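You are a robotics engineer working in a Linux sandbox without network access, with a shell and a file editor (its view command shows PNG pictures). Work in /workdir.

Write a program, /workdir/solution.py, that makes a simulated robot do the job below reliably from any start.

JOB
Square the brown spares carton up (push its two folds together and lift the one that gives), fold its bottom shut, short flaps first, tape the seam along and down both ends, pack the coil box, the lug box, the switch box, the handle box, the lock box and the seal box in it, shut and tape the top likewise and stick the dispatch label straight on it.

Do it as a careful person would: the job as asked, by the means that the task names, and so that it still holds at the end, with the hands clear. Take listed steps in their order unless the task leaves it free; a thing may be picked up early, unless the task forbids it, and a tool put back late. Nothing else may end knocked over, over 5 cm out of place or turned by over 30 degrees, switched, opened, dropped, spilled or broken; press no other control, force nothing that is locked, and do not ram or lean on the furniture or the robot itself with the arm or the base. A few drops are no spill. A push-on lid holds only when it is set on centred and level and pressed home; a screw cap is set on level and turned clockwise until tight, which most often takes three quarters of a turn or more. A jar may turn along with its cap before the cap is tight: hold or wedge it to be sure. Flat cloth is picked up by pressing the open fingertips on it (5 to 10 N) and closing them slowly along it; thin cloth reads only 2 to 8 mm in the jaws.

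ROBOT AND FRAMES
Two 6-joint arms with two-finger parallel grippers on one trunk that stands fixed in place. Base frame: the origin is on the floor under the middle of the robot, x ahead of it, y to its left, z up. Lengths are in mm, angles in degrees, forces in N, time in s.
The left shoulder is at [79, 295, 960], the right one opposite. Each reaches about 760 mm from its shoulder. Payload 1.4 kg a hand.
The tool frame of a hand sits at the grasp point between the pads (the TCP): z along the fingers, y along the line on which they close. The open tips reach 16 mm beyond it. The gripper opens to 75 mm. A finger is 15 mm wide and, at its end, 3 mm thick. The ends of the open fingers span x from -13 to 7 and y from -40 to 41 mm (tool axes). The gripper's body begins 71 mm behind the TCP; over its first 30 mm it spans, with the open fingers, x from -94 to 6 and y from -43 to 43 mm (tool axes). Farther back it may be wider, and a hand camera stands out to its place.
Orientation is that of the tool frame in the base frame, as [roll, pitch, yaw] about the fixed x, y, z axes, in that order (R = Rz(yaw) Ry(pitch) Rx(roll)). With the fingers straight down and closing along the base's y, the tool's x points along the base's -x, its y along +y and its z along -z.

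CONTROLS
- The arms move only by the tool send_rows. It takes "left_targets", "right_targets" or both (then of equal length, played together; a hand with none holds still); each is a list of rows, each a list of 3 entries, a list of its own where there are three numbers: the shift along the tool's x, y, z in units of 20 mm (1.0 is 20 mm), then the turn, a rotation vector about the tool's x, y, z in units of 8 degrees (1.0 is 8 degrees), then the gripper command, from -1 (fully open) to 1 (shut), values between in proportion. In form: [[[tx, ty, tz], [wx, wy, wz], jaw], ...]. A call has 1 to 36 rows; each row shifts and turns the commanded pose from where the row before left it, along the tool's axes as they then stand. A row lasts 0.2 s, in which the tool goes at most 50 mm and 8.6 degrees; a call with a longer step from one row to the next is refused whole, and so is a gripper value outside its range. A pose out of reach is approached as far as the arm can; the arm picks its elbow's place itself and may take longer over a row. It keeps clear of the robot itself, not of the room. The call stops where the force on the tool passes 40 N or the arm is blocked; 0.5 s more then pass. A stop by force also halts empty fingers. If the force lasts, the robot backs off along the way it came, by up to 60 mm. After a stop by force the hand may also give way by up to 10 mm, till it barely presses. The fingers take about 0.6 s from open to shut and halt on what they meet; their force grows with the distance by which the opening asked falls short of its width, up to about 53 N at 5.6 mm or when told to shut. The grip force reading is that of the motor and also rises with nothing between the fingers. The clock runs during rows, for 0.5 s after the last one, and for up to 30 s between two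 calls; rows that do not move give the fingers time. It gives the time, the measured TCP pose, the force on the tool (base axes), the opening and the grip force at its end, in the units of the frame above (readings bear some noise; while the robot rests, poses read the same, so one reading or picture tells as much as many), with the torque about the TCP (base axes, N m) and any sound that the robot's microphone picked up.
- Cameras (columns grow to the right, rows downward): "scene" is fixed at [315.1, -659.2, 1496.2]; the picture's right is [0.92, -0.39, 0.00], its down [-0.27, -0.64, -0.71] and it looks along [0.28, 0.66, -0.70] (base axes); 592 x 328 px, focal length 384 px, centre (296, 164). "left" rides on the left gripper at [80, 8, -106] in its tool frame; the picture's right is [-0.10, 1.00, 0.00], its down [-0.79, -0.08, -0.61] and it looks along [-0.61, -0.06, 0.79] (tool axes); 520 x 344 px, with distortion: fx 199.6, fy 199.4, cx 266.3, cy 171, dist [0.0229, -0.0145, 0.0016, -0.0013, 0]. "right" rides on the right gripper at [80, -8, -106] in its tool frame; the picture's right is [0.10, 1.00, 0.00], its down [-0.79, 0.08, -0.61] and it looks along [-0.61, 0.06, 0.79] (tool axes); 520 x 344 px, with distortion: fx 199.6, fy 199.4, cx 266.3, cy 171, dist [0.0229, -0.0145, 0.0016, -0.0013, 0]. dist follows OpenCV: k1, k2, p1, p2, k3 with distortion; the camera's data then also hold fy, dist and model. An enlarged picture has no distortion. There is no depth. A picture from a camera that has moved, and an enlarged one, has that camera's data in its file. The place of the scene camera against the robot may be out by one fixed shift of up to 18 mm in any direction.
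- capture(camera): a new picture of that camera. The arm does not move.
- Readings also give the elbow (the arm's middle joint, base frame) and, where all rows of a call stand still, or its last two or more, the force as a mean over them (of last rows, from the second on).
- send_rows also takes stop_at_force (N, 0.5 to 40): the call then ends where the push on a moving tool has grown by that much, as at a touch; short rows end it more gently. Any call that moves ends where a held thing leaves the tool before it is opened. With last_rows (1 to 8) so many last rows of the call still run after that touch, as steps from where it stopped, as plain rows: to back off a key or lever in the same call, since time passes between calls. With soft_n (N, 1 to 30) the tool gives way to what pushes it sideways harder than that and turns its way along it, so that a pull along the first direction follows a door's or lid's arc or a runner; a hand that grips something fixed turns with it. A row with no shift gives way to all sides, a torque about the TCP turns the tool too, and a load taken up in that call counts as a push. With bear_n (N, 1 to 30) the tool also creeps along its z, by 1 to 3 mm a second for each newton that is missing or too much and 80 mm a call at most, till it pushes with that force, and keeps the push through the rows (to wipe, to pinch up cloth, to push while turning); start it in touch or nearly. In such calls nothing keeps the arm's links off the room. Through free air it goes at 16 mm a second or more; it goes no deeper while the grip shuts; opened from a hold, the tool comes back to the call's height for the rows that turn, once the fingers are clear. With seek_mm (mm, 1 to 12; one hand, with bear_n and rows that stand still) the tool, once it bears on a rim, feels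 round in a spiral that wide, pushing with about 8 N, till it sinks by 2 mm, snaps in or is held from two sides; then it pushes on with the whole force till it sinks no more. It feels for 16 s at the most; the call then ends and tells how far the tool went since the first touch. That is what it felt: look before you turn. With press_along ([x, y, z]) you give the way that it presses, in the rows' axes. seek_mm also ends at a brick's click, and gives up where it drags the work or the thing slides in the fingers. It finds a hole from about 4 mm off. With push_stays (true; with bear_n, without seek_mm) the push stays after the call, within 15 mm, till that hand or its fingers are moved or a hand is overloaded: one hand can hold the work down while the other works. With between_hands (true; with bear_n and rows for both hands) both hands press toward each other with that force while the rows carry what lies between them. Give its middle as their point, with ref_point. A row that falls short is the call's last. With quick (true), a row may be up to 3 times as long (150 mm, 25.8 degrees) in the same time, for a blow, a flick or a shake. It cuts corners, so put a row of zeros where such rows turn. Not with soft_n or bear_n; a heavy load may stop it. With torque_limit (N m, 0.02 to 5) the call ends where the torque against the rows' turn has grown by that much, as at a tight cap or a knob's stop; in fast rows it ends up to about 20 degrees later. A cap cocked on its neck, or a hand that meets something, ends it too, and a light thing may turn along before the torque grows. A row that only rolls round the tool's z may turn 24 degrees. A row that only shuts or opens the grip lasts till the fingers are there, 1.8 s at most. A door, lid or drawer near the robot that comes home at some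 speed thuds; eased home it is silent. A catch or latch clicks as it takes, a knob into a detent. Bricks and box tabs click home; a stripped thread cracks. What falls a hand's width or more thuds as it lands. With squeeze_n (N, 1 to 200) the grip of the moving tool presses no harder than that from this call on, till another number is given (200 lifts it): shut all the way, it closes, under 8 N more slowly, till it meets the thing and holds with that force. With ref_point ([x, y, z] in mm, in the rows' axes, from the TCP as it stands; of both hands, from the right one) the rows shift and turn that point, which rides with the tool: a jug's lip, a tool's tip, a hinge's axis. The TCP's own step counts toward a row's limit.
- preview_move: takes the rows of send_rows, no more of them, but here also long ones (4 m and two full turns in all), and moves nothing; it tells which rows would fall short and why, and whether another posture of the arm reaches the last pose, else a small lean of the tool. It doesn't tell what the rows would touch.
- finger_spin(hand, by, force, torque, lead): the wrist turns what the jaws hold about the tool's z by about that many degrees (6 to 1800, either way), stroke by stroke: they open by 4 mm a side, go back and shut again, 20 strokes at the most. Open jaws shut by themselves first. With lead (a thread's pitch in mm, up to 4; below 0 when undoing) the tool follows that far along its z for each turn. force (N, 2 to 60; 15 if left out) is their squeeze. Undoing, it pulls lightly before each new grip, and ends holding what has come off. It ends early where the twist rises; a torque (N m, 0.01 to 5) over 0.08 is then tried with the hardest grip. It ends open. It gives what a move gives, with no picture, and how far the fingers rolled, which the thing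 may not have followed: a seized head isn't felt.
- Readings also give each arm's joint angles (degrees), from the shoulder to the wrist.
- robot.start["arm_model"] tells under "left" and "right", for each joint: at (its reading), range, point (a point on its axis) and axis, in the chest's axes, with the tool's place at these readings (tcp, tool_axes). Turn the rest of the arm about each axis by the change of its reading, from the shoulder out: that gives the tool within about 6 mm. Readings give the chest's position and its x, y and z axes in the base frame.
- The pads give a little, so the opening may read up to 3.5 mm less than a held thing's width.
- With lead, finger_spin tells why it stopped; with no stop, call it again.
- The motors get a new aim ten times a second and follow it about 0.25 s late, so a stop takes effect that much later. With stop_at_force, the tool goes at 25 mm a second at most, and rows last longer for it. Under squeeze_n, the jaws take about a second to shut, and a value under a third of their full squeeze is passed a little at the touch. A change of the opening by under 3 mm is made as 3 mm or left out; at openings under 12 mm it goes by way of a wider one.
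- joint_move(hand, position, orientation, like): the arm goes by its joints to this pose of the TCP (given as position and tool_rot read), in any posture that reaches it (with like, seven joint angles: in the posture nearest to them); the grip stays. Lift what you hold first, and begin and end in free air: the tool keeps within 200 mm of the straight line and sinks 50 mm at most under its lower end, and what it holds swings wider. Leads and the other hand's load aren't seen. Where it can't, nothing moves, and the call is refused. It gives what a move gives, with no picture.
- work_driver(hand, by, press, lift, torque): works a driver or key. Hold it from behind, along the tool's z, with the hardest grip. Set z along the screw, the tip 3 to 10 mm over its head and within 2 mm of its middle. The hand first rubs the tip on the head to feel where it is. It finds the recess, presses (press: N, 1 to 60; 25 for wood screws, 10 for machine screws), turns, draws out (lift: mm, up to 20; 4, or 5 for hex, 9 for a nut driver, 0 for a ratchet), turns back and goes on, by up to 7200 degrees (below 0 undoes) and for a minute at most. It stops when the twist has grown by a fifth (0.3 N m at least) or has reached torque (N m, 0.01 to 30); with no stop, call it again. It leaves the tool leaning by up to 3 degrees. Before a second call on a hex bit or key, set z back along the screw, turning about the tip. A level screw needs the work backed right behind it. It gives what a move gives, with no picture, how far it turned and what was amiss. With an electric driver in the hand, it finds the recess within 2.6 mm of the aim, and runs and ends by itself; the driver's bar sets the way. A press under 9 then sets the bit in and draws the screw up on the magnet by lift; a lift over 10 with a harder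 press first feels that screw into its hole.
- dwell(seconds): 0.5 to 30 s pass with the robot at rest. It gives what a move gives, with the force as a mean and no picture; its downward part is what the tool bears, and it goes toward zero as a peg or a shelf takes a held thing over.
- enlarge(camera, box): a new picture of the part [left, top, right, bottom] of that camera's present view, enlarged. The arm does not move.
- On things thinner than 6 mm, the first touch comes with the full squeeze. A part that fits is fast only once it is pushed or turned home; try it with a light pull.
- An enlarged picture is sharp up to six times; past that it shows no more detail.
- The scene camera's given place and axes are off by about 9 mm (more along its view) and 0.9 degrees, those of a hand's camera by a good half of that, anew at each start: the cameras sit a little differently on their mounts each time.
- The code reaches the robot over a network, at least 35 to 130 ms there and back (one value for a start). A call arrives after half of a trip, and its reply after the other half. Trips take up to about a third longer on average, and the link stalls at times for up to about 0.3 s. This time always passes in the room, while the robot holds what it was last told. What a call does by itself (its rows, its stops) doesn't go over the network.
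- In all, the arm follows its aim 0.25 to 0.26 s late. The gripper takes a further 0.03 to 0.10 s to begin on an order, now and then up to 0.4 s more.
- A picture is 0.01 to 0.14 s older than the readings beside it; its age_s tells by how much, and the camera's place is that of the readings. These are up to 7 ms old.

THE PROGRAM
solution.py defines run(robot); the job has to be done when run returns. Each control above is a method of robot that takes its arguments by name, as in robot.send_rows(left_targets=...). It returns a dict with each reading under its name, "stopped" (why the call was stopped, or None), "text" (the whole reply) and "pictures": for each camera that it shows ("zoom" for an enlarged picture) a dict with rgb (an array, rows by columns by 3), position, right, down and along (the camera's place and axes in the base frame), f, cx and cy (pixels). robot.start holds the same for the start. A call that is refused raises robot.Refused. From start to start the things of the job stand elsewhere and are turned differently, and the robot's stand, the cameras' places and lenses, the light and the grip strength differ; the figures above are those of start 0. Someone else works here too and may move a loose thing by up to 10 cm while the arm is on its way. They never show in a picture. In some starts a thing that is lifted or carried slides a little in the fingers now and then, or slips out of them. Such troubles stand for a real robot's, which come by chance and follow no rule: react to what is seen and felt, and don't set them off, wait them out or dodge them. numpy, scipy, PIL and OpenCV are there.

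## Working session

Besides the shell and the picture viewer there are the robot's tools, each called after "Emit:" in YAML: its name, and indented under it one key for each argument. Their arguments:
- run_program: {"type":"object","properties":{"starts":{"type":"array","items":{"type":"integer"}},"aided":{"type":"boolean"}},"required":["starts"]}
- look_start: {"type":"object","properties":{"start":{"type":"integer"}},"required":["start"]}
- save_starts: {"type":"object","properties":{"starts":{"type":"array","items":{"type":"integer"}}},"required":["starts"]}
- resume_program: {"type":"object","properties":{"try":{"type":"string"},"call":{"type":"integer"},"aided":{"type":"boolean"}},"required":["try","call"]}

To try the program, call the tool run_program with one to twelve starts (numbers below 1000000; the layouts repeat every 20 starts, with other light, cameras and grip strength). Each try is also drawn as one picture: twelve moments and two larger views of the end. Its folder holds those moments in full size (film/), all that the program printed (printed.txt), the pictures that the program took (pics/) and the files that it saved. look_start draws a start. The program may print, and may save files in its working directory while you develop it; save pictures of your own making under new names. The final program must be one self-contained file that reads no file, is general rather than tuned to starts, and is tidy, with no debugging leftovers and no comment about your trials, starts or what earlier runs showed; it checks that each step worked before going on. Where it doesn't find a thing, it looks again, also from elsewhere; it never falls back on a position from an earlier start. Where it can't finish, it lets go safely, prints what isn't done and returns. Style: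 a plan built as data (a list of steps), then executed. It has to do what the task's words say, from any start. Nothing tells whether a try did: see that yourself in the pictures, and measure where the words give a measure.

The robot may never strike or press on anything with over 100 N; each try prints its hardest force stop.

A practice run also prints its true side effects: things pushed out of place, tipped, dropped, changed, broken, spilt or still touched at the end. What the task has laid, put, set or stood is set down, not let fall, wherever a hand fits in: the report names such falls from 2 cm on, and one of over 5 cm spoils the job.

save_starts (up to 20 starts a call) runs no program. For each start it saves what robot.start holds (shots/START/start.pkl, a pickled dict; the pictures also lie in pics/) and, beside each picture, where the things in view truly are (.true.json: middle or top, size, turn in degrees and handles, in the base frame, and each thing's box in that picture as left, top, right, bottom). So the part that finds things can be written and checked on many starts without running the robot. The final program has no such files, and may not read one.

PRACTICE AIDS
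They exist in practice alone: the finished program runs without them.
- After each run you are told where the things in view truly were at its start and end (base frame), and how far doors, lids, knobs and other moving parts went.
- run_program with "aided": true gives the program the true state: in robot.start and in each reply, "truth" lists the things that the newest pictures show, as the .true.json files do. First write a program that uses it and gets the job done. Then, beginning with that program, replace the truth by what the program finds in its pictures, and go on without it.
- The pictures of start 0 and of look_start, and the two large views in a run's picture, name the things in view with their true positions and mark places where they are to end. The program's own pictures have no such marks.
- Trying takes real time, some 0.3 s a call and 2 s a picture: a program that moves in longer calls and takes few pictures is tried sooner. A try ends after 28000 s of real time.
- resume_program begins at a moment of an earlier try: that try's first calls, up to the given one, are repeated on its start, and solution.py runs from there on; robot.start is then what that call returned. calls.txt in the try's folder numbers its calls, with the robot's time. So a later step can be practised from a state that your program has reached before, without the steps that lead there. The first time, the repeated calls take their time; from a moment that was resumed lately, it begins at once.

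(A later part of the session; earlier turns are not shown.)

```bash
cd /workdir/dev; cat src/60_carton.py
```

```text
# ------------------------------------------------------------------------------------------ erecting the carton

ACROSS = -90.0      # the carton's yaw for most of the work
CREASE_TIME = 12    # seconds for which a crease is held to make it set
SPRING_BACK = 0.6   # the share of its fold that a crease keeps then
# Where the hands reach the carton best at each stage, and how far its middle has to be from the table's edge.
STATIONS = {'opening': (Carton(390, -230, ACROSS), 75),
            'turning': (Carton(400, -145, ACROSS, 90), 95),
            'packing': (Carton(385, -65, ACROSS, 90, False, 90), 85),
            'taping': (Carton(428, -140, -34, 90, False, 90, 90, 90, 90, 90), 85)}


def see_carton(job, guesses=(), **steps):
    """Look at the carton from rest and fit its place and the named angles: near the guesses, or else farther afield."""
    job.rest()
    afield = list(itertools.product(range(-80, 81, 40), range(-80, 81, 40), (-25, 0, 25)))
    for margin, shifts in ((70, [ZERO]), (220, afield)):
        evidence = Evidence(job.look(job.carton, margin), 'carton', 'table pale dark')
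        fits = [evidence.fit([guess.moved_to(guess.x + x, guess.y + y, guess.yaw + turn) for x, y, turn in shifts],
                             rounds=3, x=12, y=12, yaw=4, **steps) for guess in (job.carton, *guesses)]
        carton = evidence.fit(fits, x=12, y=12, yaw=4, **steps)
        if evidence.support(carton) > 0.8 and carton.is_near(job.carton, margin - 20, 180):
            job.things['carton'] = carton
            return carton
    raise Trouble('the carton is not in view')


def see_carried(job, guesses=()):
    """Look at the carton after it has been carried; while it is empty, it may have swung round between the fingertips."""
    onward = job.carton.tipped()
    swung = [onward.tipped().tipped()] + [onward] * onward.lying
    return see_carton(job, [*guesses, *swung * (job.carton.is_rigid and not job.packed)])


def suitability(job, station, near):
    """How much room there is for a station's work, boxes aside, where a thing stands; far below 0 if there is none."""
    place, trial = STATIONS[station][0].moved_to(near.x, near.y, near.yaw), copy(job)
    fixtures = {'gun': job.gun_place, **{name: job.things[name] for name in ('feeder', 'label', 'card')}}
    trial.things, trial.held_gun, shapes, ways = {**fixtures, 'carton': place}, HeldGun(Pose()), [place], []
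    if station == 'opening':
        shapes += [place.bent(90), place.bent(145), slid(job.carton, place, 0.5), slid(job.carton, place, 0.8)]
        ways = [([way for way in opening_ways(trial, 0) if way.arm is arm], ['carton']) for arm in job.arms]
    if station == 'taping':
        ways = [(peeling_ways(trial, fixtures['label']), ['feeder', 'label']), ([rubbing_way(trial, 0)], ['carton'])]
        ways += [(rolling_ways(trial, stretch), ['carton', 'gun']) for stretch in STRETCHES.values()]
    room = min(fixture.room([shape.hull for shape in shapes]) for fixture in fixtures.values())
    return min([1, 0.5 + room / 50 - 9 * (room < 4)] + [2 * trial.merit(*each) for each in ways])


def choose_station(job, station):
    """The place on the table nearest to the best one that is still suitable if it is missed a little."""
    wanted, inset = STATIONS[station]
    spots = [(max(wanted.x + x, job.edge + inset), wanted.y + y) for x in range(0, -75, -10) for y in range(-70, 50, 10)]
    best, best_worth = None, -np.inf
    for detour, x, y in sorted({(norm(vec(x - wanted.x, y - wanted.y)) / 100, x, y) for x, y in spots}):
        if 1 - detour > best_worth:
            worth = min(suitability(job, station, Thing(x + miss, y - miss, wanted.yaw)) for miss in (-8, 8)) - detour
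            if worth > best_worth:
                best, best_worth = wanted.moved_to(x, y, wanted.yaw), worth
    return best


def is_at_station(job, station, length, angle):
    carton, place = job.carton, job.stations[station]
    return carton.is_near(place, 8, 3) or carton.is_near(place, length, angle) and suitability(job, station, carton) > -5


def slid(carton, goal, share):
    """The flat carton on its way to a goal: it comes away from the things behind it before it goes sideways."""
    y = carton.y + share * min(share, 1) * (goal.y - carton.y)
    return replace(carton.towards(goal, share), y=y, yaw=carton.towards(goal, min(share, 1)).yaw)


def slide_ways(job, goal, share):
    """Ways to draw the flat carton a share of the way to a goal with a fingertip of each hand."""
    feet = [slid(job.carton, goal, each).foot for each in np.linspace(0, share, 5)]
    for arm, along, near, lean in itertools.product(job.arms, (60, 90, 115, 140), (40, -20, -55, -95), (0, 10, 25, 40, 55)):
        spot = vec(-arm.side * along - 25, near, 2 * BOARD)
        if min(foot(spot)[0] for foot in feet) < job.edge + 15:
            continue
        R = feet[0].R.T @ fingers(bearing(arm, feet[0](spot)), lean)
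        drag = (feet[-1](spot) - feet[0](spot)) / (norm(feet[-1](spot) - feet[0](spot)) + 5)
        touch, end = (Aim.against(foot(spot), foot.R @ R, -Z, 7) for foot in (feet[0], feet[-1]))
        stroke = [Aim.against(foot(spot), foot.R @ R, -Z, 7, 5.5 * drag) for foot in feet]
        aims = [touch.relaxed().shifted(50 * Z), touch.relaxed(), touch, *stroke, end, end.relaxed(),
                end.relaxed().shifted(50 * Z)]
        yield Way(arm, aims, cost=lean / 150 + abs(abs(spot[0]) - 120) / 150)


def slide_flat(job):
    """The fingers go a little farther than the carton is to go, since it creeps back under them."""
    carton, goal = see_carton(job), job.stations['opening']
    creep = min(25 / (carton.foot.distance(goal.foot) @ (1, 2) + 1), 0.6)
    beyond = replace(goal, yaw=goal.yaw + (0.8 if job.attempt else 0.3) * np.clip(wrap(goal.yaw - carton.yaw), -8, 8))
    pairs = (job.choose_pair(slide_ways(job, beyond, share), ['carton']) for share in (1 + creep, 1, 0.6))
    pair = needed(next(filter(None, pairs), None), 'slide the carton')
    job.begin(*pair)
    job.follow(pair, 1, speed=14)
    job.things['carton'] = slid(carton, goal, 0.9)


def flat_in_place(job):
    see_carton(job)
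    return is_at_station(job, 'opening', 25, 6 + job.attempt)


def wedge_ways(job, pushes):
    """Ways for the left fingertips to lie on the table against the left fold and meet some pushes there."""
    carton, inward = job.carton, job.carton.foot.R[:, 0]
    crease = carton.foot((-WIDTH / 2 * cos(carton.corner) - LENGTH / 2 - 2, 0, 2))
    for toe in (0, 12, 25):
        R = fingers(carton.yaw + toe, 45, 90)
        aims = [Aim.at(crease - 20 * inward + 35 * Z, R), Aim.at(crease - 15 * inward, R), Aim.at(crease, R, -1 * Z)]
        yield Way(job.left, aims + [Aim.at(crease, R, push * inward - (3 + push / 4) * Z) for push in pushes], cost=toe / 100)


def opening_ways(job, force):
    """Ways to hold the left fold while the right one is pushed towards it and lifted.

    The push only opens the carton if it meets the lower layer on the left and the upper one on the right,
    so the right fingers lean back a little.
    """
    carton, along = job.carton, job.carton.foot.R[:, 0]
    stages = [(2, 10), (9, 12), (9, force), (14, 20), (20, 12), (40, 7), (60, 5), (80, 4), (98, 4)]    # angle, push
    if carton.corner > 9:
        stages = [(carton.corner, 1)] + [stage for stage in stages if stage[0] > carton.corner + 5]
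    yield from wedge_ways(job, [push for _, push in stages])
    pivot = carton.foot((LENGTH / 2 - WIDTH / 2 * cos(carton.corner)) * X)
    tips = [pivot + (WIDTH * cos(angle) + 5 + 6 * sin(angle)) * along + max(0.85 * WIDTH * sin(angle) - 3, 1) * Z
            for angle, _ in stages]
    for lean in (0, 10, 20):
        R = spin(along, lean) @ fingers(carton.yaw + 180, -4, -90)
        part = TIP + 9 * min(lean, 1) * X
        aims = [Aim.at(tips[0] + shift, R, part=part) for shift in (20 * along + 35 * Z, 20 * along, ZERO)]
        aims += [Aim.at(tip, R, -push * along, part) for tip, (_, push) in zip(tips, stages)]
        yield Way(job.right, aims, cost=lean / 100)


def open_up(job):
    if job.attempt and job.carton.corner < 9 and not flat_in_place(job):
        slide_flat(job)
        see_carton(job)
    pair = needed(job.choose_pair(opening_ways(job, min(25 + 3 * job.attempt, 32)), ['carton']), 'reach both folds')
    job.begin(*pair)
    job.follow(pair, 1, speed=9)
    job.rig.wait(CREASE_TIME)
    left, right = (way.aims for way in pair)
    aside = right[-3].relaxed().shifted(60 * job.carton.foot.R[:, 0])
    job.rig.move({job.right: [right[-2], right[-3].relaxed(), aside], job.left: [left[2], left[2], left[0]]}, 12)
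    job.things['carton'] = job.carton.bent(60)


def opened(job):
    return see_carton(job, [job.carton.bent(corner) for corner in (2, 20, 40, 80)], corner=8).corner > 38


def bending_ways(job, angles):
    """Ways to lay the side of the right fingers on the raised fold and lead the walls through some angles."""
    carton, along = job.carton, job.carton.foot.R[:, 0]
    pivot = carton.foot((LENGTH / 2 - WIDTH / 2 * cos(carton.corner) + 2, 0, BOARD + 2))
    folds = [pivot + WIDTH * (cos(angle) * along + sin(angle) * Z) for angle in angles]
    pushes = np.interp(angles, (50, 90, 115, 140), (4, 1.5, 0, -1.5))
    for toe in (0, 15, 30):
        R, side = fingers(carton.yaw + toe, 38, 90), vec(-5, 9, -6)
        aims = [Aim.at(fold, R, -5 * Z - push * along, side) for fold, push in zip(folds, pushes)]
        first, last = aims[0].relaxed(), aims[-1].relaxed()
        yield Way(job.right, [first.shifted(25 * (along + Z)), first, *aims[:-1], last, last.shifted(30 * (along + Z))],
                  cost=toe / 100)


def overbend(job):
    """Lean the walls past upright, so that they spring back square."""
    carton = job.carton
    wedge = job.choose(wedge_ways(job, [2]), ['carton']) if carton.corner < 75 else None
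    if wedge:
        job.begin(wedge)
        job.follow([wedge], 1)
    angles = [*np.linspace(carton.corner, 92, 3), 115, job.wall_bend, 115, 90]
    scenes = [carton.bent(angle).blocks() for angle in angles[:1] * 2 + angles + angles[-1:]]
    way = needed(job.choose(bending_ways(job, angles), ['carton'], scenes), 'reach the top of the carton')
    job.begin(way)
    job.follow([way], 1, 5, speed=9)
    job.things['carton'] = carton.bent(90)
    if wedge:
        job.follow([wedge], 0, 1)
        job.rest(job.left)
    job.follow([way], 5, 7, speed=9)
    job.rig.wait(CREASE_TIME)
    job.follow([way], 7, speed=9)


def square(job):
    short = 90 - see_carton(job, corner=6).corner
    job.wall_bend = min(job.wall_bend + short, 152)
    return abs(short) < 4


# ---------------------------------------------------------------------------------- turning and folding the carton

def carry_ways(job, poses, hold):
    """Ways to squeeze the carton between the edges of two fingertips, either side of `hold`, and take it through poses."""
    lifts = [ZERO] + [job.carton_weight / 2 * Z] * (len(poses) - 2) + [ZERO]
    squeeze = 11 if job.carton.is_rigid else 5
    for arm, phase, lean, flip in itertools.product(job.arms, range(0, 360, 4), (20, 28, 33, 38, 46, 55), (0, 180)):
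        own, spot = spin(X, phase) @ spin(Y, arm.side * lean) @ spin(Z, 90 + flip), hold - arm.side * (LENGTH / 2 + BOARD) * X
        aims = [Aim.against(pose(spot), pose.R @ own, arm.side * pose.R[:, 0], squeeze, lift) for pose, lift in zip(poses, lifts)]
        first, last = aims[0].relaxed(), aims[-1].relaxed()
        before, after = (-arm.side * pose.R[:, 0] for pose in (poses[0], poses[-1]))
        yield Way(arm, [first.shifted(25 * before), first, *aims, last, last.shifted(25 * after)], cost=abs(38 - lean) / 100)


def carry(job, end, settle=0):
    """Carry the carton just above the table till its middle has the pose `end`.

    It does the last `settle` degrees of a tilt by itself as it is set down. For a tilt it is held at its centre
    of mass, and otherwise higher up, so that it hangs level.
    """
    carton = job.carton
    start, turned = carton.middle, end @ Pose(R=spin(X, settle))
    aloft = [start.towards(turned, share) for share in np.linspace(0, 1, 6)]
    lows = [min(block.corners()[:, 2].min() for block in carton.blocks(pose)) for pose in aloft]
    aloft = [pose.shifted((TABLE + 18 - low) * Z) for pose, low in zip(aloft, lows)]
    scenes = [carton.blocks(pose) for pose in [start] * 3 + aloft + [end] * 3]
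    ways = carry_ways(job, [start, *aloft, turned], carton.centre_of_mass if settle else 20 * start.R[2])
    pair = needed(job.choose_pair(ways, ['carton'], scenes), 'take the carton by its ends')
    job.begin(*pair)
    job.follow(pair, 1, 3, speed=10)
    shifts = job.rig.track({way.arm: way.aims[3:-3] for way in pair}, 10, squeezing=True) * (1, 1, 0)
    job.rig.move({way.arm: [way.arm.shifted_in_reach(aim, shift) for aim in way.aims[-3:]]
                  for way, shift in zip(pair, shifts)}, 10)


def tip_over(job):
    """Turn the side that faces the robot up."""
    goal = at_station(job, 'turning').tipped()
    carry(job, goal.middle @ Pose(R=spin(X, 180 * goal.lying)), settle=12)
    job.things['carton'] = goal


def bottom_up(job):
    return not see_carton(job, [job.carton.tipped()]).lying


def top_in_front(job):
    return see_carried(job).lower == 90


def top_up(job):
    return top_in_front(job) and not job.carton.lying


def at_station(job, station):
    place = job.stations[station]
    return job.carton.moved_to(place.x, place.y, place.yaw)


def lift_over(job, station):
    goal = at_station(job, station)
    carry(job, goal.middle)
    job.things['carton'] = goal


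def arrived(job, station):
    see_carried(job, [at_station(job, other) for other in STATIONS])
    return is_at_station(job, station, 20, 7)


class Push(NamedTuple):
    """A fingertip's push on a flap: the flap's angle, the distance from its crease, and the force."""
    angle: float
    reach: float
    force: np.ndarray


def turning_pushes(carton, name, angle, torque):
    """Pushes that fold a flap over. They lag behind its turn, so as not to drive the fingertip down to the crease."""
    angles = np.linspace(getattr(carton, name), angle, 6)
    reaches, lags = np.interp(angles, (30, 90), (63, 55)), np.interp(angles, (30, 90), (20, 0))
    forces = 1000 * torque / reaches * (angles > angles[0]) * (0.6 if angles[0] > 30 else 1)
    return [Push(each, reach, force * carton.flap(name, each - lag).R[:, 1])
            for each, reach, lag, force in zip(angles, reaches, lags, forces)]


def fold_ways(job, arm, name, pushes):
    """Ways for a fingertip to give a flap some pushes."""
    upright = job.carton.flap(name, 0).R
    flaps = [job.carton.flap(name, push.angle) for push in pushes]
    for toe, lean, roll, straighten in itertools.product(range(-75, 76, 25), (25, 38, 50, 62), range(-90, 91, 45), (0, 28)):
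        start, aims = fingers(atan(upright[1, 1], upright[0, 1]) + toe, lean, roll), []
        for flap, push in zip(flaps, pushes):
            R = spin(upright[:, 0], -straighten * (push.angle / pushes[-1].angle) ** 3) @ start
            aims.append(Aim.against(flap((0, -BOARD / 2, push.reach)), R, flap.R[:, 1], drag=push.force))
        yield Way(arm, [aims[0].shifted(-25 * flaps[0].R[:, 1])] + aims, cost=abs(toe) / 300 + abs(lean - 50) / 200, note=name)


def fold(job, **pushes):
    """Give two opposite flaps their pushes, and hold the last ones till the creases have set."""
    carton, rig = job.carton, job.rig
    scenes = [replace(carton, **{name: push.angle for name, push in zip(pushes, stage)}).blocks()
              for stage in zip(*pushes.values())]
    ways = [way for name in pushes
            for way in fold_ways(job, job.left if name in ('left', 'back') else job.right, name, pushes[name])]
    pair = needed(job.choose_pair(ways, ['carton'], scenes[:1] + scenes), 'reach the flaps')
    job.begin(*pair)
    rig.track({way.arm: way.aims[1:] + way.aims[-1:] for way in pair}, 7)
    rig.wait(CREASE_TIME)
    paths = {}
    for arm, aims, _, _, name in pair:
        angle = pushes[name][-1].angle
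        wanted, felt = (atan(*carton.flap(name, 0).local(pose(TIP))[1:]) for pose in (aims[-1].pose, arm.pose))
        job.update_carton(**{name: SPRING_BACK * (angle + felt - wanted)})
        back = [aim.relaxed() for aim, push in zip(aims[1:], pushes[name]) if angle / 2 < push.angle < angle][::-1]
        paths[arm] = back + [back[-1].shifted(-45 * back[-1].pose.R[:, 2])]
    rig.move(paths, 9)


def fold_short(job):
    job.update_carton(**dict.fromkeys(('left', 'right'), min(job.carton.left, job.carton.right, 70)))
    fold(job, **{name: turning_pushes(job.carton, name, 146, 0.27) for name in ('left', 'right')})


def short_folded(job):
    """Whether the short flaps lie low enough not to catch the long ones, which is felt better than seen."""
    led_through = min(job.carton.left, job.carton.right) > 83 - 2 * job.attempt
    log('   felt',job.carton.left,job.carton.right)
    carton = see_carton(job, [replace(job.carton, left=10), replace(job.carton, right=10)], left=20, right=20)
    return led_through and min(carton.left, carton.right) > 45


def fold_long(job):
    """Fold one flap while a fingertip low on the other backs the carton up; then hold it down and fold the other."""
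    if job.attempt and max(job.carton.front, job.carton.back) < 25:
        job.update_carton(left=50, right=50)
        fold_short(job)
        see_carton(job)
    job.update_carton(left=88, right=88, front=min(job.carton.front, 55), back=min(job.carton.back, 55))
    first, second = ('back', 'front') if job.carton.back > job.carton.front + 15 else ('front', 'back')
    leading, following = (turning_pushes(job.carton, name, 90, 0.42) for name in (first, second))
    waiting = [Push(following[0].angle, np.interp(push.angle, (50, 90), (42, 63)), -0.8 * push.force * (1, 1, 0))
               for push in leading]
    holding = [leading[-1]._replace(force=-13 * Z - 0.7 * push.force * (1, 1, 0)) for push in following]
    fold(job, **{first: leading + holding, second: waiting + following})


def long_folded(job):
    guesses = [replace(job.carton, front=front, back=back) for front, back in ((5, 54), (54, 5), (5, 5))]
    carton = see_carton(job, guesses, front=16, back=16)
    return min(carton.front, carton.back) > 42
```

```bash
cd /workdir/dev; cat src/40_job.py src/90_plan.py
```

```text
# --------------------------------------------------------------------------------------------------- workplace

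# Joint angles of the right arm; the left one mirrors them.
SURVEY = np.array([(-25, 10, 90, 80, 0, 0), (-35, 42, 55, 78, 10, 70), (-15, 22, 95, 45, 45, 95),
                   (0, -15, 125, 20, 15, 40), (10, 45, 45, 82, -5, 5), (25, 40, 60, 65, -35, -80),
                   (15, 10, 120, 0, -35, -100), (20, -20, 100, 70, 0, 0)])
ASIDE = vec(-25, -25, 100, 70, 0, 0)
BODY = [Block.between((-300, -420, 0), (170, 420, 890)), Block.between((-300, -70, 0), (15, 70, 2000))]    # trunk and mast
REST = {'left': vec(-20, -20, 100, 70, 0, 0), 'right': vec(6, -35, 102, 84, 0, -22)}


def rests(arm):
    return arm.is_at(Aim(arm.tool(REST[arm.name])))


def gun_rest(job):
    """Where the right hand waits with the tape gun, which hangs well over the table there."""
    point = vec(max(382, job.edge + 115), -525, 1033)
    return Pose(point, spin(Z, bearing(job.right, point)) @ spin(Y, 105))


def mirrored(arm, q):
    return q * vec(-arm.side, 1, 1, 1, -arm.side, -arm.side)


class Way(NamedTuple):
    """One of the ways in which an arm could go through a manoeuvre."""
    arm: Arm
    aims: list
    gap: float = 0.0
    cost: float = 0.0
    note: object = None

    def joints(self):
        return self.arm.solve(Pose(*map(np.array, zip(*(aim.pose for aim in self.aims)))))

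    def is_allowed(self):
        """Whether the poses to be commanded, which lie beyond the aims that push, also keep off the robot's body."""
        commands = (self.arm.command_for(aim) for aim in self.aims if aim.force.any())
        return all(clearance(self.arm.balls(self.arm.solve(pose), self.gap, Load()), BODY) > -5 for pose in commands)


class Job:
    """The robot and all that it knows about its workplace."""

    def __init__(self, robot):
        self.rig = Rig(robot)
        self.left, self.right = self.arms = self.rig.arms
        self.cameras = Cameras(self.rig)
        self.edge, self.left_end, self.right_end = 200.0, 2000.0, -2000.0
        self.things = {}     # what stands on the table, by name
        self.packed = {}     # the boxes in the carton, by their places in its frame
        self.stations = {}   # where the carton is worked on
        self.gun_place = self.held_gun = self.held_label = None
        self.rubbed = False
        self.wall_bend = 140 # how far the walls are bent in order to come back square
        self.attempt = 0     # how often the present step has failed

    @property
    def carton(self):
        return self.things['carton']

    @property
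    def carton_weight(self):
        return 1 + 1.1 * len(self.packed)

    def update_carton(self, **changes):
        self.things['carton'] = replace(self.carton, **changes)

    @property
    def table(self):
        return Block.between((self.edge - 10, -2000, 0), (2000, 2000, TABLE if self.things else TABLE + 90))

    def obstacles(self, *but):
        wall = Block.between((0, self.right_end - 200, 0), (2000, self.right_end, 2000))
        return [wall, *BODY] + [block for name, thing in self.things.items() if name not in but for block in thing.blocks()]

    def swing(self, arm, goal):
        """Go through free air to a pose or to joint angles; a resting arm makes way."""
        goal, other = arm.solve(goal) if isinstance(goal, Pose) else goal, self.rig.other(arm)
        blocks = self.obstacles() + [self.table]
        if rests(other) and separation(arm.balls(goal), other.balls(other.q)) < 90:
            self.rig.swing(other, mirrored(other, ASIDE), blocks)
        self.rig.swing(arm, goal, blocks)

    def rest(self, *arms):
        """Take the arms out of the way, to where their cameras overlook the table."""
        for arm in arms or self.arms:
            self.swing(arm, gun_rest(self) if arm.load.weight else REST[arm.name])

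    def look(self, thing, margin=60, cameras=None):
        """Close-ups of a thing and its surroundings from the scene's camera (None) and the hands'."""
        points, margin = np.concatenate(thing.solids()), vec(margin, margin, 0)
        around = Block.between(points.min(axis=0) - margin, points.max(axis=0) + margin)
        views = [self.cameras.close_up(camera, around) for camera in cameras or (None, *self.arms)]
        if not any(views):
            raise Trouble('no camera faces the work')
        return [view for view in views if view]

    def look_at_load(self, arm, thing):
        """Close-ups of what a hand carries, which is otherwise masked along with the arm."""
        load, arm.load = arm.load, arm.load._replace(balls=())
        try:
            return self.look(thing, 25, (None, self.right))
        finally:
            arm.load = load

    def peer_at(self, point, normal, seed):
        """Take a hand's camera, by a short way, to where it has a clear view of a spot on a surface."""
        choices, chance = [], np.random.default_rng(seed)
        for arm, other in [*itertools.permutations(self.arms)] * 30:
            q = chance.uniform(JOINT_LOW + 10, JOINT_HIGH - 10, (10000, 6))
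            camera = arm.tool(q) @ arm.mount
            sight = point - camera.p
            local = (sight[:, None] @ camera.R)[:, 0]
            facing = (abs(local[:, :2]) + 65 < local[:, 2:] * (1.25, 0.85)).all(axis=1) & (unit(sight) @ normal < -0.5)
            facing &= abs(norm(sight) - 290) < 130
            balls, others = arm.balls(q[facing]), other.balls(other.q)
            line = np.linspace(camera.p[facing] + 45 * unit(sight[facing]), point, 20, axis=1)
            beam = np.insert(line, 3, np.linspace(8, 45, 20), axis=-1)
            room = np.min([separation(beam, balls), separation(beam, others), separation(balls, others) - 90,
                           arm.elbow_room(balls) - 30, clearance(balls, self.obstacles() + [self.table]) - 30], axis=0)
            choices += [(norm(each - arm.q), arm, each) for each in q[facing][room > 0]]
        _, arm, q = needed(min(choices, key=lambda choice: choice[0], default=None), 'get a clear view')
        self.swing(arm, q)
        return arm

    def rate(self, way, touching=(), scenes=None):
        """How easy a way is, or each of an array of ways, from 0 (at a joint's limit or grazing something) to 1.

        The fingers may touch the table and the things named in `touching`, but the rest of the arm may not.
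        Where these things move, `scenes` gives their blocks for each aim.
        """
        q = way.joints()
        ease = np.minimum((way.arm.margin(q).min(axis=0) - 3) / 10, 1)
        if np.all(ease < 0):
            return ease
        balls = way.arm.balls(q, way.gap)
        body = way.arm.balls(q, way.gap, Load())[..., FINGER_ENDS:, :]
        room = [*clearance(balls, self.obstacles(*touching)) - 3, *clearance(body, [self.table])]
        if scenes is not None:
            room += [clearance(part, blocks) for part, blocks in zip(body, scenes)]
        else:
            room += [clearance(body, self.things[name].blocks()).min(axis=0) for name in touching]
        return np.minimum(ease, np.min(room, axis=0) / 15)

    def merit(self, ways, touching=()):
        """The ease less the cost of the best of some ways."""
        rated = ((self.rate(way, touching), way.cost) for way in ways)
        return max((ease - cost for ease, cost in rated if ease > 0), default=-99)

    def choose(self, ways, touching=(), scenes=None):
        """The best of some ways, while the other arm stays where it is."""
        best, best_score = None, -np.inf
        for way in sorted(ways, key=lambda way: way.cost):
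            if 1 - way.cost <= best_score:
                break
            ease, other = self.rate(way, touching, scenes), self.rig.other(way.arm)
            if ease > 0 and not rests(other):
                ease = min(ease, apart(way.arm.balls(way.joints(), way.gap), other.balls(other.q)))
            if ease > 0 and ease - way.cost > best_score and way.is_allowed():
                best, best_score = way, ease - way.cost
        return best

    def choose_pair(self, ways, touching=(), scenes=None):
        """The best ways for the left and the right arm to go through together."""
        rated = sorted(((self.rate(way, touching, scenes), way) for way in ways), key=lambda pair: pair[1].cost - pair[0])
        sides = [list(itertools.islice(((ease, way, arm.balls(way.joints(), way.gap)) for ease, way in rated
                                        if way.arm is arm and ease > 0 and way.is_allowed()), 30)) for arm in self.arms]
        best, best_score = None, -np.inf
        for (ease_a, a, balls_a), (ease_b, b, balls_b) in itertools.product(*sides):
            eases = ease_a, ease_b, apart(balls_a, balls_b)
            score = min(eases) + sum(eases) / 3 - a.cost - b.cost
            if min(eases) > 0 and score > best_score:
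                best, best_score = (a, b), score
        return best

    def begin(self, *ways):
        """Go through free air to the ways' first aims."""
        for way in ways:
            if not way.arm.load.balls:
                way.arm.gap = way.gap
            self.swing(way.arm, way.aims[0].pose)
        self.rig.settle(*(way.arm for way in ways))

    def follow(self, ways, first, last=None, speed=12):
        """Go through a part of the ways' aims, given as for a slice."""
        self.rig.move({way.arm: way.aims[first:last] for way in ways}, speed)


def apart(balls, others):
    """How well two arms keep out of each other's way, up to 1."""
    return min((separation(balls, others).min() - 15) / 30, 1)


def needed(found, what):
    if found is None:
        raise Trouble(f'there is no way to {what}')
    return found


def bearing(arm, point):
    """The heading from an arm's base to a point."""
    return atan(point[1] - arm.base[1], point[0] - arm.base[0])


def survey(job):
    """Look around, calibrate arms and cameras, and find everything."""
    views, job.things = [], {}
    for arm in job.arms:
        arm.gap = 0
        for q in SURVEY + np.random.default_rng(job.attempt).normal(0, 2 * job.attempt, SURVEY.shape):
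            job.swing(arm, mirrored(arm, np.clip(q, JOINT_LOW + 5, JOINT_HIGH - 5)))
            views.append(job.cameras.take(arm))
    views.append(job.cameras.take())
    size = np.tile(views[-1].shape[::-1], 2)
    views += [job.cameras.take(box=vec(x, y, x + 0.45, y + 0.45) * size) for x in (0.15, 0.5) for y in (0.1, 0.5)]
    calibration = Calibration(job.cameras, views)
    calibration.refine((0.12, 0.08, 0.05, 0.03, 0.02, 0.012, 0.008, 0.006, 0.005, 0.005))
    job.cameras.find_casts(views)
    if calibration.refine((0.02, 0.012, 0.008, 0.005, 0.005, 0.005), find_flat_carton(views)) > 0.002:
        raise Trouble('the pictures do not agree with each other')
    job.edge, job.left_end, job.right_end = find_table(views)
    feeder, label = find_feeder(views, job.edge)
    job.things = {'carton': find_flat_carton(views), 'card': find_card(views, job.edge), 'gun': find_gun(views),
                  'feeder': feeder, 'label': label}
    job.gun_place = job.things['gun']
    note_boxes(job, views)
    lay_out(job)


def lay_out(job):
    job.stations = {station: choose_station(job, station) for station in STATIONS}


def all_found(job):
    return all(name in job.things for name in BOXES)


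# ---------------------------------------------------------------------------------------------------- the plan

class Step(NamedTuple):
    name: str
    act: Callable
    done: Callable    # looks or feels whether the step has worked
    args: tuple = ()
    at: str = None    # the station where the carton has to be
    tries: int = 4


PLAN = [
    Step('find everything', survey, all_found),
    Step('make room', make_room, room_made),
    Step('slide the flat carton into reach', slide_flat, flat_in_place, tries=6),
    Step('make room there', make_room, room_made),
    Step('push the folds together', open_up, opened),
    Step('square the carton up', overbend, square),
    Step('turn its bottom up', tip_over, bottom_up, at='turning'),
    Step('fold the short bottom flaps', fold_short, short_folded, at='turning'),
    Step('turn the carton for taping its bottom', lift_over, arrived, ('taping',)),
    Step('fold the long bottom flaps', fold_long, long_folded, at='taping'),
    Step('fetch the tape gun', fetch_gun, has_gun),
    *(Step(f'tape the {name} of the bottom', tape, taped, (name,), 'taping') for name in STRETCHES),
    Step('lay the tape gun down', lay_gun_down, gun_down, tries=7),
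    Step('turn the carton back', lift_over, arrived, ('turning',)),
    Step('lay it down', tip_over, top_in_front, at='turning'),
    Step('stand it on its bottom', tip_over, top_up, at='turning', tries=7),
    *(Step(f'pack the {name} box', pack, packed, (name,), 'turning', 6) for name in ('coil', 'lug', 'switch', 'handle')),
    Step('bring the carton between the hands', lift_over, arrived, ('packing',)),
    *(Step(f'pack the {name} box', pack, packed, (name,), 'packing', 6) for name in ('lock', 'seal')),
    Step('fold the short top flaps', fold_short, short_folded, at='packing'),
    Step('turn the carton for taping its top', lift_over, arrived, ('taping',)),
    Step('fold the long top flaps', fold_long, long_folded, at='taping'),
    Step('fetch the tape gun again', fetch_gun, has_gun),
    *(Step(f'tape the {name} of the top', tape, taped, (name,), 'taping') for name in STRETCHES),
    Step('lay the tape gun down again', lay_gun_down, gun_down, tries=7),
    Step('put it back in its place', return_gun, gun_returned, tries=7),
    Step('take the label', take_label, has_label, at='taping'),
    Step('lay it on the carton', lay_label, labelled),
    Step('rub it down', rub_label, rubbed),
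]


def back_off(job):
    """After a fault, let go of what is not being carried and draw the hands back."""
    for arm in job.arms:
        opening = job.rig.opening(arm)
        if opening < 12 and not job.held_label:
            arm.load = Load()
        if not arm.load.balls and opening > arm.gap + 2:
            job.rig.grip(arm, min(opening + 20, OPEN))
    if has_gun(job):
        job.rest(job.right)
    paths = {}
    for arm in job.arms:
        here = Aim(arm.tool(np.clip(arm.q, JOINT_LOW, JOINT_HIGH)))
        away = here.shifted(35 * Z - 35 * here.pose.R[:, 2])
        if here.pose.p[2] < TABLE + 280 and job.rate(Way(arm, [away], arm.gap), job.things, []) > 0:
            paths[arm] = [here, away]
    if paths:
        job.rig.move(paths, 10)


def empty_hands(job):
    """Set down whatever the hands still carry."""
    if has_gun(job):
        lay_gun_down(job)
    job.rest()
    if job.held_label:
        job.held_label, job.left.load = None, Load()
        job.rig.grip(job.left, OPEN)


def recover(job):
    back_off(job)
    for arm in job.arms:
        if arm.load.box:
            set_box_down(job, arm)


def guarded(job, action, *args):
    """Gives what an action gives; where it fails, tells why and gets the hands clear."""
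    for call in [lambda: action(job, *args)] + [lambda: recover(job)] * 3:
        try:
            return call()
        except Exception as trouble:
            print(f'Trouble: {trouble}')
    return None


def carry_out(job, step):
    """Act, after bringing the carton back if it has strayed from the step's station."""
    if step.at and not is_at_station(job, step.at, *((38, 14) if job.attempt < 2 else (12, 4))):
        empty_hands(job)
        lift_over(job, step.at)
        see_carton(job)
    step.act(job, *step.args)


def perform(job, step):
    """Repeat a step until its check passes or its tries are used up; a few more are granted where things slip."""
    job.attempt, spare = 0, 6
    while job.attempt < step.tries:
        losses = job.rig.losses
        guarded(job, carry_out, step)
        if guarded(job, step.done, *step.args):
            return True
        if job.rig.losses > losses and spare:
            spare -= 1
        else:
            job.attempt += 1
    return False


def run(robot):
    job = Job(robot)
    for number, step in enumerate(PLAN):
        if not perform(job, step):
            guarded(job, empty_hands)
            print('Not done: ' + '; '.join(left.name for left in PLAN[number:]))
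            return
    print('Done: the carton is packed, taped and labelled.')
```

```bash
cd /workdir/dev; cat L.py b.py sm ed.py; cat tail.py
```

```text
import glob,pickle,json,sys,os,time
exec(compile(''.join(open(f).read() for f in sorted(glob.glob('/workdir/dev/src/*.py'))),'src','exec'))
np.set_printoptions(precision=1,suppress=True,linewidth=170)
def I(v): return '('+','.join('%d'%round(x) for x in v)+')'
def loadviews(run): return pickle.load(open(glob.glob(f'/workdir/runs/{run}'+('' if '_' in run else '_*'))[0]+'/views.pkl','rb'))
def mont(ims,cols,sc=1,out='/workdir/pics/m.png'):
    ims=[cv2.resize(i,None,fx=sc,fy=sc,interpolation=cv2.INTER_AREA if sc<1 else cv2.INTER_CUBIC) for i in ims]; ims=[i if i.ndim==3 else np.dstack([i]*3) for i in ims]
    H=max(i.shape[0] for i in ims);W=max(i.shape[1] for i in ims); M=np.zeros(((len(ims)+cols-1)//cols*H,cols*W,3),np.uint8)
    for k,i in enumerate(ims): M[k//cols*H:k//cols*H+i.shape[0],k%cols*W:k%cols*W+i.shape[1]]=i
    cv2.imwrite(out,M[:,:,::-1])
EDG=[(a,b) for a in range(8) for b in range(a) if bin(a^b).count('1')==1]
def draw(v,blocks,k=1,col=(255,0,0),im=None):
    im=cv2.resize(v.rgb,None,fx=k,fy=k,interpolation=cv2.INTER_CUBIC) if im is None else im
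    for b in blocks:
        if (v.pose.local(b.corners())[:,2]<10).any(): continue
        P=(((v.project(b.corners())+.5)*k-.5)*16).round().astype(int)
        for i,j in EDG: cv2.line(im,tuple(map(int,P[i])),tuple(map(int,P[j])),col,1,cv2.LINE_AA,4)
    return im
def tblock(t): return Block(Pose(vec(*t['centre']),spin(Z,t['yaw'])),vec(*t['size'])/2)
log=print
exec(open('/workdir/dev/why.py').read()); WHY=1
def state(run,n):
    "a job from a checkpoint whose arms go where they are told"
    j,T=pickle.load(open(glob.glob(f'/workdir/runs/{run}'+('' if '_' in run else '_*'))[0]+f'/state{n}.pkl','rb')); j.T=T; ideal(j); return j
def ideal(j):
    def send(commands,**k):
        for a,p in commands.items(): a.command=a.reading=p[-1]
    j.rig.send=send; j.rig.wait=lambda s:0
    globals().update(see_carton=lambda job,*a,**k:(job.rest(),job.carton)[1], locate_box=lambda job,n:job.things[n])
def calls(run,a,b):
    for n,k,r,T in pickle.load(open(glob.glob(f'/workdir/runs/{run}'+('' if '_' in run else '_*'))[0]+'/log.pkl','rb')):
        if a<=n<=b and k in('send_rows','dwell'): print(n,r['t'],*[h[0]+I(r[h+'_position'])+I(r[h+'_ft_force']) for h in('left','right')],T.get('carton',{}).get('centre'),r.get('heard',''))
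def ideal_gun(j):
    def grasp(job,way): job.begin(way); job.rig.move({job.right:way.aims[1:2]}); job.rig.grip(job.right,0); del job.things['gun']; job.right.load=gun_load(way.note[0].inverse()); job.rig.move({job.right:way.aims[:1]})
    globals().update(locate_gun=lambda job:job.things['gun'],pick_gun=grasp); j.rig.opening=lambda a:25
def dry(j,a,b=None):
    ideal_gun(j); globals().update(see_held_gun=lambda job:0)
    for k,s in list(enumerate(PLAN))[a:b]:
        if WHY: print(k,s.name)
        j.rest(); carry_out(j,s)
def ideal_boxes(j):
    op={}
    def grip(a,gap,squeeze=200):
        a.gap=gap; w=gap
        if squeeze==BOX_SQUEEZE:
            b=min((j.things[n] for n in BOXES if n in j.things),key=lambda b:norm(b.middle.p-a.aim.pose.p)); w=b.size[int(abs(a.aim.pose.R[:,1]@b.foot.R[:,1])>.7)]
        elif gap==0: w=25
        op[a]=w; return w
    j.rig.grip=grip; j.rig.opening=lambda a:op.get(a,25)
def dry(j,a,b=None):
    ideal_gun(j); ideal_boxes(j); globals().update(see_held_gun=lambda job:0)
    for k,s in list(enumerate(PLAN))[a:b]:
        j.k=k
        if WHY: print(k,s.name)
        j.rest(); carry_out(j,s)
def perfect():
    Rig.track=lambda s,paths,speed,*a,**k:(s.move(paths,speed),np.zeros((len(paths),3)))[1]; Rig.settle=lambda s,*a:0
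    Arm.q=property(lambda a:a.solve(a.aim.pose))
import __main__ as _L; sys.modules['L']=_L
def flaps(run,a,b):
    for n,k,r,T in alllog(run):
        if a<=n<=b and k in('send_rows','dwell'):
            s=' '.join('%s=%.1f'%(''.join(w[0] for w in k.split()[:2]),t['now']) for k,t in sorted(T.items()) if 'now' in t and abs(t['now'])>=1 and k not in('back wall','right wall'))
            c=T.get('carton'); print(n,*[h[0]+I(r[h+'_position'])+I(r[h+'_ft_force']) for h in('left','right')],s,(I(c['centre']),round(c['yaw']),round(c['tilt'])) if c else '')
def replies(run): return {n:(r,T) for n,k,r,T in alllog(run)}
def plan_view(j,extra=(),pts=(),k=.8):
    im=np.full((int(650*k),int(1100*k),3),255,np.uint8); P=lambda p:np.int32(np.stack([(400-p[...,1])*k,(850-p[...,0])*k],-1))
    cv2.line(im,tuple(map(int,P(vec(j.edge,400)))),tuple(map(int,P(vec(j.edge,-700)))),(0,0,0))
    for t,c in [(t,(0,0,0)) for t in j.things.values()]+list(extra):
        for b in t.blocks(): cv2.polylines(im,[cv2.convexHull(P(b.corners()))],True,c,1)
    for p in pts: cv2.circle(im,tuple(map(int,P(p))),3,(255,0,255),-1)
    return im

def loadviews(run,a=0,b=9999):
    V=[]
    for f in sorted(glob.glob(f'/workdir/runs/{run}/v*.pkl')):
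        if f[-8:-4].isdigit() and (int(f[-8:-4])<a or V and V[-1].n>=b): continue
        W,T,j=pickle.load(open(f,'rb')); V+=[v for v in W if a<=v.n<=b]
    for v in V: v.rgb=cv2.imdecode(v.rgb,1); v.free=cv2.imdecode(v.free,0)>0; v.balance({getattr(k,'name',0):g for k,g in j.cameras.gains.items()}.get(getattr(v.arm,'name',0),1))
    return V,T,j
def roller(run):
    "true roller axis in the true carton's frame, by call"
    C=None; out={}
    for n,k,r,T in alllog(run):
        if 'carton' in T: C=T['carton']
        if k=='send_rows' and 'blue tape gun' in T and C and T['blue tape gun'].get('handles'):
            g=T['blue tape gun']; yaw=-35+wrap(C['yaw']+35,180); R=spin(Z,yaw); c=vec(*C['centre']); c=c+76.75*R[:,1]*(1 if c[2]>830 else -1)
            F=Pose(c,R); m=F.local(vec(*g['centre'])); d=unit(F.local(vec(*g['handles'][0]))-m); a=atan(-17.5,-93.4)-atan(-50.5,141.5); u=unit(np.cross(Y,d))
            out[n]=(m+150.2*(cos(a)*d+sin(a)*u),r['right_ft_force'])
    return out
def steps(run):
    import re
    return [(int(a),b,int(c)) for a,b,c in re.findall(r'== (\d+) (.*) #(\d+)',open(f'/workdir/runs/{run}/log.txt').read())]
def alllog(run): return [e for f in sorted(glob.glob(f'/workdir/runs/{run}/l*.pkl')) for e in pickle.load(open(f,'rb'))]
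def gunlog(run,a,b):
    for n,k,r,T in alllog(run):
        if a<=n<=b and k=='send_rows':
            g=T.get('blue tape gun'); P=Pose(vec(*r['right_position']),Rotation.from_euler('xyz',r['right_tool_rot'],degrees=True).as_matrix())
            print(n,r['t'],I(r['right_position']),I(r['right_ft_force']),r['right_finger_gap'],r['right_finger_force'],(I(g['centre']),I(P.local(vec(*g['centre']))),g['yaw'],g['tilt']) if g else '',r.get('heard') or '')
"b.py EXP [RUN:CALL[:STOP[:FROM]]]... : build a dev solution.py"
import sys,glob,base64,zlib
extra=''.join(a+'\n' for a in sys.argv if '=' in a); sys.argv=[a for a in sys.argv if '=' not in a]
src=''.join(open(f).read() for f in sorted(glob.glob('/workdir/dev/src/*.py')))
if sys.argv[1]=='final': out=src.rstrip()+'\n'
else:
    res={}
    import re
    for spec in sys.argv[2:]:   # RUN:CALL[:STOP[:FROM]]
        run,n,*more=spec.split(':'); d='/workdir/runs/'+run
        t=float(re.search(rf'CHECKPOINT {n} .*t (\S+)',open(d+'/log.txt').read())[1])
        res[t]=(int(n),base64.b64encode(zlib.compress(open(f'{d}/state{n}.pkl','rb').read())),*map(int,more))
    out="__name__='L';"+src+f'RESUME={res!r}\n'+open('/workdir/dev/tail.py').read()+open('/workdir/dev/why.py').read()+open(f'/workdir/dev/{sys.argv[1]}.py').read()+extra
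compile(out,'s','exec'); open('/workdir/solution.py','w').write(out)
import subprocess
r=subprocess.run([sys.executable,'-c','''
import runpy,pickle,os
os.chdir('/tmp')
class R:
    start=pickle.load(open('/workdir/shots/0/start.pkl','rb')); Refused=KeyError
    def __getattr__(s,k):
        def f(**kw): print('smoke ok',k,flush=True); os._exit(0)
        return f
runpy.run_path('/workdir/solution.py')['run'](R()); print(open('log.txt').read()[-600:])
'''],capture_output=True,text=True); print((r.stdout+r.stderr)[-700:].strip())
#!/bin/bash
# only the unusual lines of a run's logs
n=$(ls /workdir/runs | tail -1 | cut -c1-3); for r in ${@:-$n}; do for d in /workdir/runs/${r}*; do echo "# $(basename $d)"; awk '/^==/{h=$0; if($0~/AGAIN/){print h; h=""}; next} /EXC|NOT OK|NO WAY|FAILED|FINISHED|Error|MOVED|off|File|!!/{ if($0~/!!/ && $0~/^[^{]*\{.heard.: .(snap|rip|, )*.\}$/) next; if(h!="")print h; h=""; if($0~/NOT OK/)print s; print} /seen/{s=$0}' $d/log.txt | cut -c1-${W:-190} | tail -${N:-25}; done; done
import glob
def sub(a,b,n=1):
    hits=[f for f in glob.glob('/workdir/dev/src/*.py') if a in open(f).read()]
    c=sum(open(f).read().count(a) for f in hits)
    assert c==n or (n==0 and c),(c,a)
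    for f in hits: s=open(f).read(); open(f,'w').write(s.replace(a,b))
def redef(start,new):
    "replace the def/class that begins with `start` (with its indentation)"
    hits=[f for f in glob.glob('/workdir/dev/src/*.py') if '\n'+start in open(f).read()]; assert len(hits)==1,(hits,start)
    L=open(hits[0]).read().split('\n'); ii=[i for i,l in enumerate(L) if l.startswith(start)]; assert len(ii)==1; i=ii[0]; ind=len(start)-len(start.lstrip()); j=i+1
    while j<len(L) and (not L[j].strip() or len(L[j])-len(L[j].lstrip())>ind): j+=1
    if new:
        while not L[j-1].strip(): j-=1
    open(hits[0],'w').write('\n'.join(L[:i]+(new.strip('\n').split('\n') if new else [])+L[j:]))
# ---- dev harness
import resource,sys,types,pickle,base64,zlib,time,traceback
np.set_printoptions(precision=1,suppress=True,linewidth=170)
def I(v): return '('+','.join('%d'%round(x) for x in v)+')'
_m=types.ModuleType('L'); _m.__dict__.update(globals()); sys.modules['L']=_m
Rig.__getstate__=lambda s:{k:v for k,v in s.__dict__.items() if k not in('robot','reply')}
TRUTH={}; FRESH={}; LOG=[]; LOGF=open('log.txt','w',buffering=1); VIEWS=[]
_print=print
def log(*a): _print(*a,file=LOGF)
class Spy:
    def __init__(s,r,n): s.r=r; s.start=r.start; s.Refused=r.Refused; s.n=n; s.t=0; s.see(r.start)
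    def see(s,r):
        T={t['name'].replace('brown spares ','').replace('carton ',''):t for t in r.get('truth',[])}; TRUTH.update(T); FRESH.update(T); return T
    def __getattr__(s,k):
        def f(**kw):
            s.n+=1; r=getattr(s.r,k)(**kw)
            if k in('send_rows','dwell','joint_move'): FRESH.clear()
            T=s.see(r); s.t=r.get('t',s.t)
            ex={a:v for a,v in r.items() if not a.startswith(('left_','right_','chest')) and a not in('text','t','truth','pictures','arm_model') and 'joints allow' not in a and 'stopped in' not in a and 'so far' not in a and v is not None}
            if ex and ex.get('heard')!='rip' and k in('send_rows','dwell'): log('  !!',s.n,s.t,str(ex)[:200])
            LOG.append((s.n,k,{a:v for a,v in r.items() if a not in('text','pictures','truth')},T)); return r
        return f
def st():
    T=FRESH
    return ' '.join('%s=%d'%(''.join(w[0] for w in k.split()[:2]),t['now']) for k,t in sorted(T.items()) if 'now' in t and k!='back wall' and abs(t['now'])>=1 and not(k=='right wall' and 'left wall' in T))+(' c%s %d %d'%(I(T['carton']['centre']),T['carton']['yaw'],T['carton']['tilt']) if 'carton' in T else '')
def show(rig,tag=''):
    log(tag,'#%d'%rig.robot.n,*['%s%s e%s F%s g%d'%(a.name[0],I(a.pose.p),I(a.pose.p-a.aim.pose.p),I(rig.reply[a.name+'_ft_force']),rig.opening(a)) for a in rig.arms],st())
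_take=Cameras.take
def _spy_take(s,*a,**k):
    v=_take(s,*a,**k); v.n=s.rig.robot.n; VIEWS.append(v); return v
Cameras.take=_spy_take
def checkpoint(job,tag=''):
    job.rig.wait(.5); n=job.rig.robot.n; pickle.dump((job,TRUTH),open(f'state{n}.pkl','wb')); log('CHECKPOINT',n,tag,'MB',resource.getrusage(0).ru_maxrss>>10,'t',job.rig.robot.t); flush(job)
def dump(name,x): pickle.dump(x,open(name+'.pkl','wb'))
def run(robot):
    global RESUME,STOP,FROM
    if RESUME:
        RESUME=RESUME[min(RESUME,key=lambda t:abs(t-robot.start['t']))]
        if len(RESUME)>2: STOP=RESUME[2]
        if len(RESUME)>3: FROM=RESUME[3]
    robot=Spy(robot,RESUME[0] if RESUME else 0)
    if RESUME:
        job,T=pickle.loads(zlib.decompress(base64.b64decode(RESUME[1]))); TRUTH.update({**T,**TRUTH}); job.rig.robot=robot; job.rig.note(robot.start)
    else: job=Job(robot)
    try: experiment(job)
    except Exception as e: log(traceback.format_exc()); _print('EXC',repr(e)[:200])
    flush(job)
def flush(job):
    for v in VIEWS: v.rgb=cv2.imencode('.jpg',v.rgb,[cv2.IMWRITE_JPEG_QUALITY,93,cv2.IMWRITE_JPEG_SAMPLING_FACTOR,cv2.IMWRITE_JPEG_SAMPLING_FACTOR_444])[1]; v.free=cv2.imencode('.png',np.uint8(v.free))[1]; v.hsv=None
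    n=job.rig.robot.n
    if VIEWS: dump('v%04d'%n,(VIEWS,TRUTH,job))
    if LOG: dump('l%04d'%n,LOG)
    VIEWS.clear(); LOG.clear()
def report(job):
    c=job.carton; t=TRUTH['carton']
    if not hasattr(job,'G'):
        tc=vec(*t['centre'])+75*spin(Z,t['yaw'])@X; job.G=c.foot@Carton(tc[0],tc[1],t['yaw']).foot.inverse()
        log('   edge',job.edge,job.left_end,job.right_end,'gauge',I(c.foot.p-tc),*[a.offset for a in job.arms])
    log('   seen',I((c.x,c.y,c.yaw)),'corner %d'%c.corner,'lying'*c.lying,I((c.front,c.right,c.back,c.left)),'| true',st())
    bad=[(n,I(job.G(TRUTH[n+' box']['centre'])-job.things[n].middle.p)) for n in BOXES if n in job.things and n+' box' in TRUTH and norm(job.G(TRUTH[n+' box']['centre'])-job.things[n].middle.p)>11]
    if bad: log('   boxes off',bad)
    if 'gun' in job.things and 'blue tape gun' in FRESH:
        t=FRESH['blue tape gun']; g=job.things['gun']; e=job.G(t['centre'])-g.middle((-37.5,-9.5,0))
        if norm(e)>7 or abs(g.yaw-t['yaw'])>3: log('   gun off',I(e),g.yaw,t['yaw'])
def _traced(f):
    def g(s,*a,**k):
        try: return f(s,*a,**k)
        finally:
            if VERBOSE: show(s,'    '+f.__name__)
    return g
VERBOSE=0
Rig.move=_traced(Rig.move)
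_wait=Rig.wait
def _w(s,t):
    _wait(s,t)
    if t>3: show(s,'    wait')
Rig.wait=_w
_report=report
def report(job):
    _report(job)
    if job.packed and 'inside' in TRUTH:
        t=TRUTH['inside']; F=Pose(vec(*t['top']),spin(Z,job.carton.yaw+wrap(t['yaw']-job.carton.yaw,180)))
        log('   carton err',I((job.carton.foot.p-job.G(F.p))[:2]),'in:',*['%s%s%d%s/%s'%(n[:2],I(F.local(vec(*b['centre']))-BOXES[n][1][2]/2*Z),wrap(b['yaw']-t['yaw']-90,180),' T%d'%b['tilt'] if b['tilt']>3 else '',I(job.packed[n].foot.p[:2])) for n in BOXES if n in job.packed for b in [TRUTH[n+' box']]])

_reset=Rig.reset
def _rs(s,arm):
    p=arm.reading.p; F=s.reply[arm.name+'_ft_force']; t=s.robot.t; n=len(LOG); _reset(s,arm)
    log('   reset',arm.name,'refused'*(n==len(LOG)),'dt %.1f'%(s.robot.t-t),'moved',I(arm.reading.p-p),'F',I(F),I(s.reply[arm.name+'_ft_force']),s.reply['stopped'] or '')
Rig.reset=_rs
_checkpoint=checkpoint
def checkpoint(job,tag=''):
    _checkpoint(job,tag)
    if max(norm(a.pose.p-a.aim.pose.p) for a in job.arms)>13: show(job.rig,'   hands off')
```

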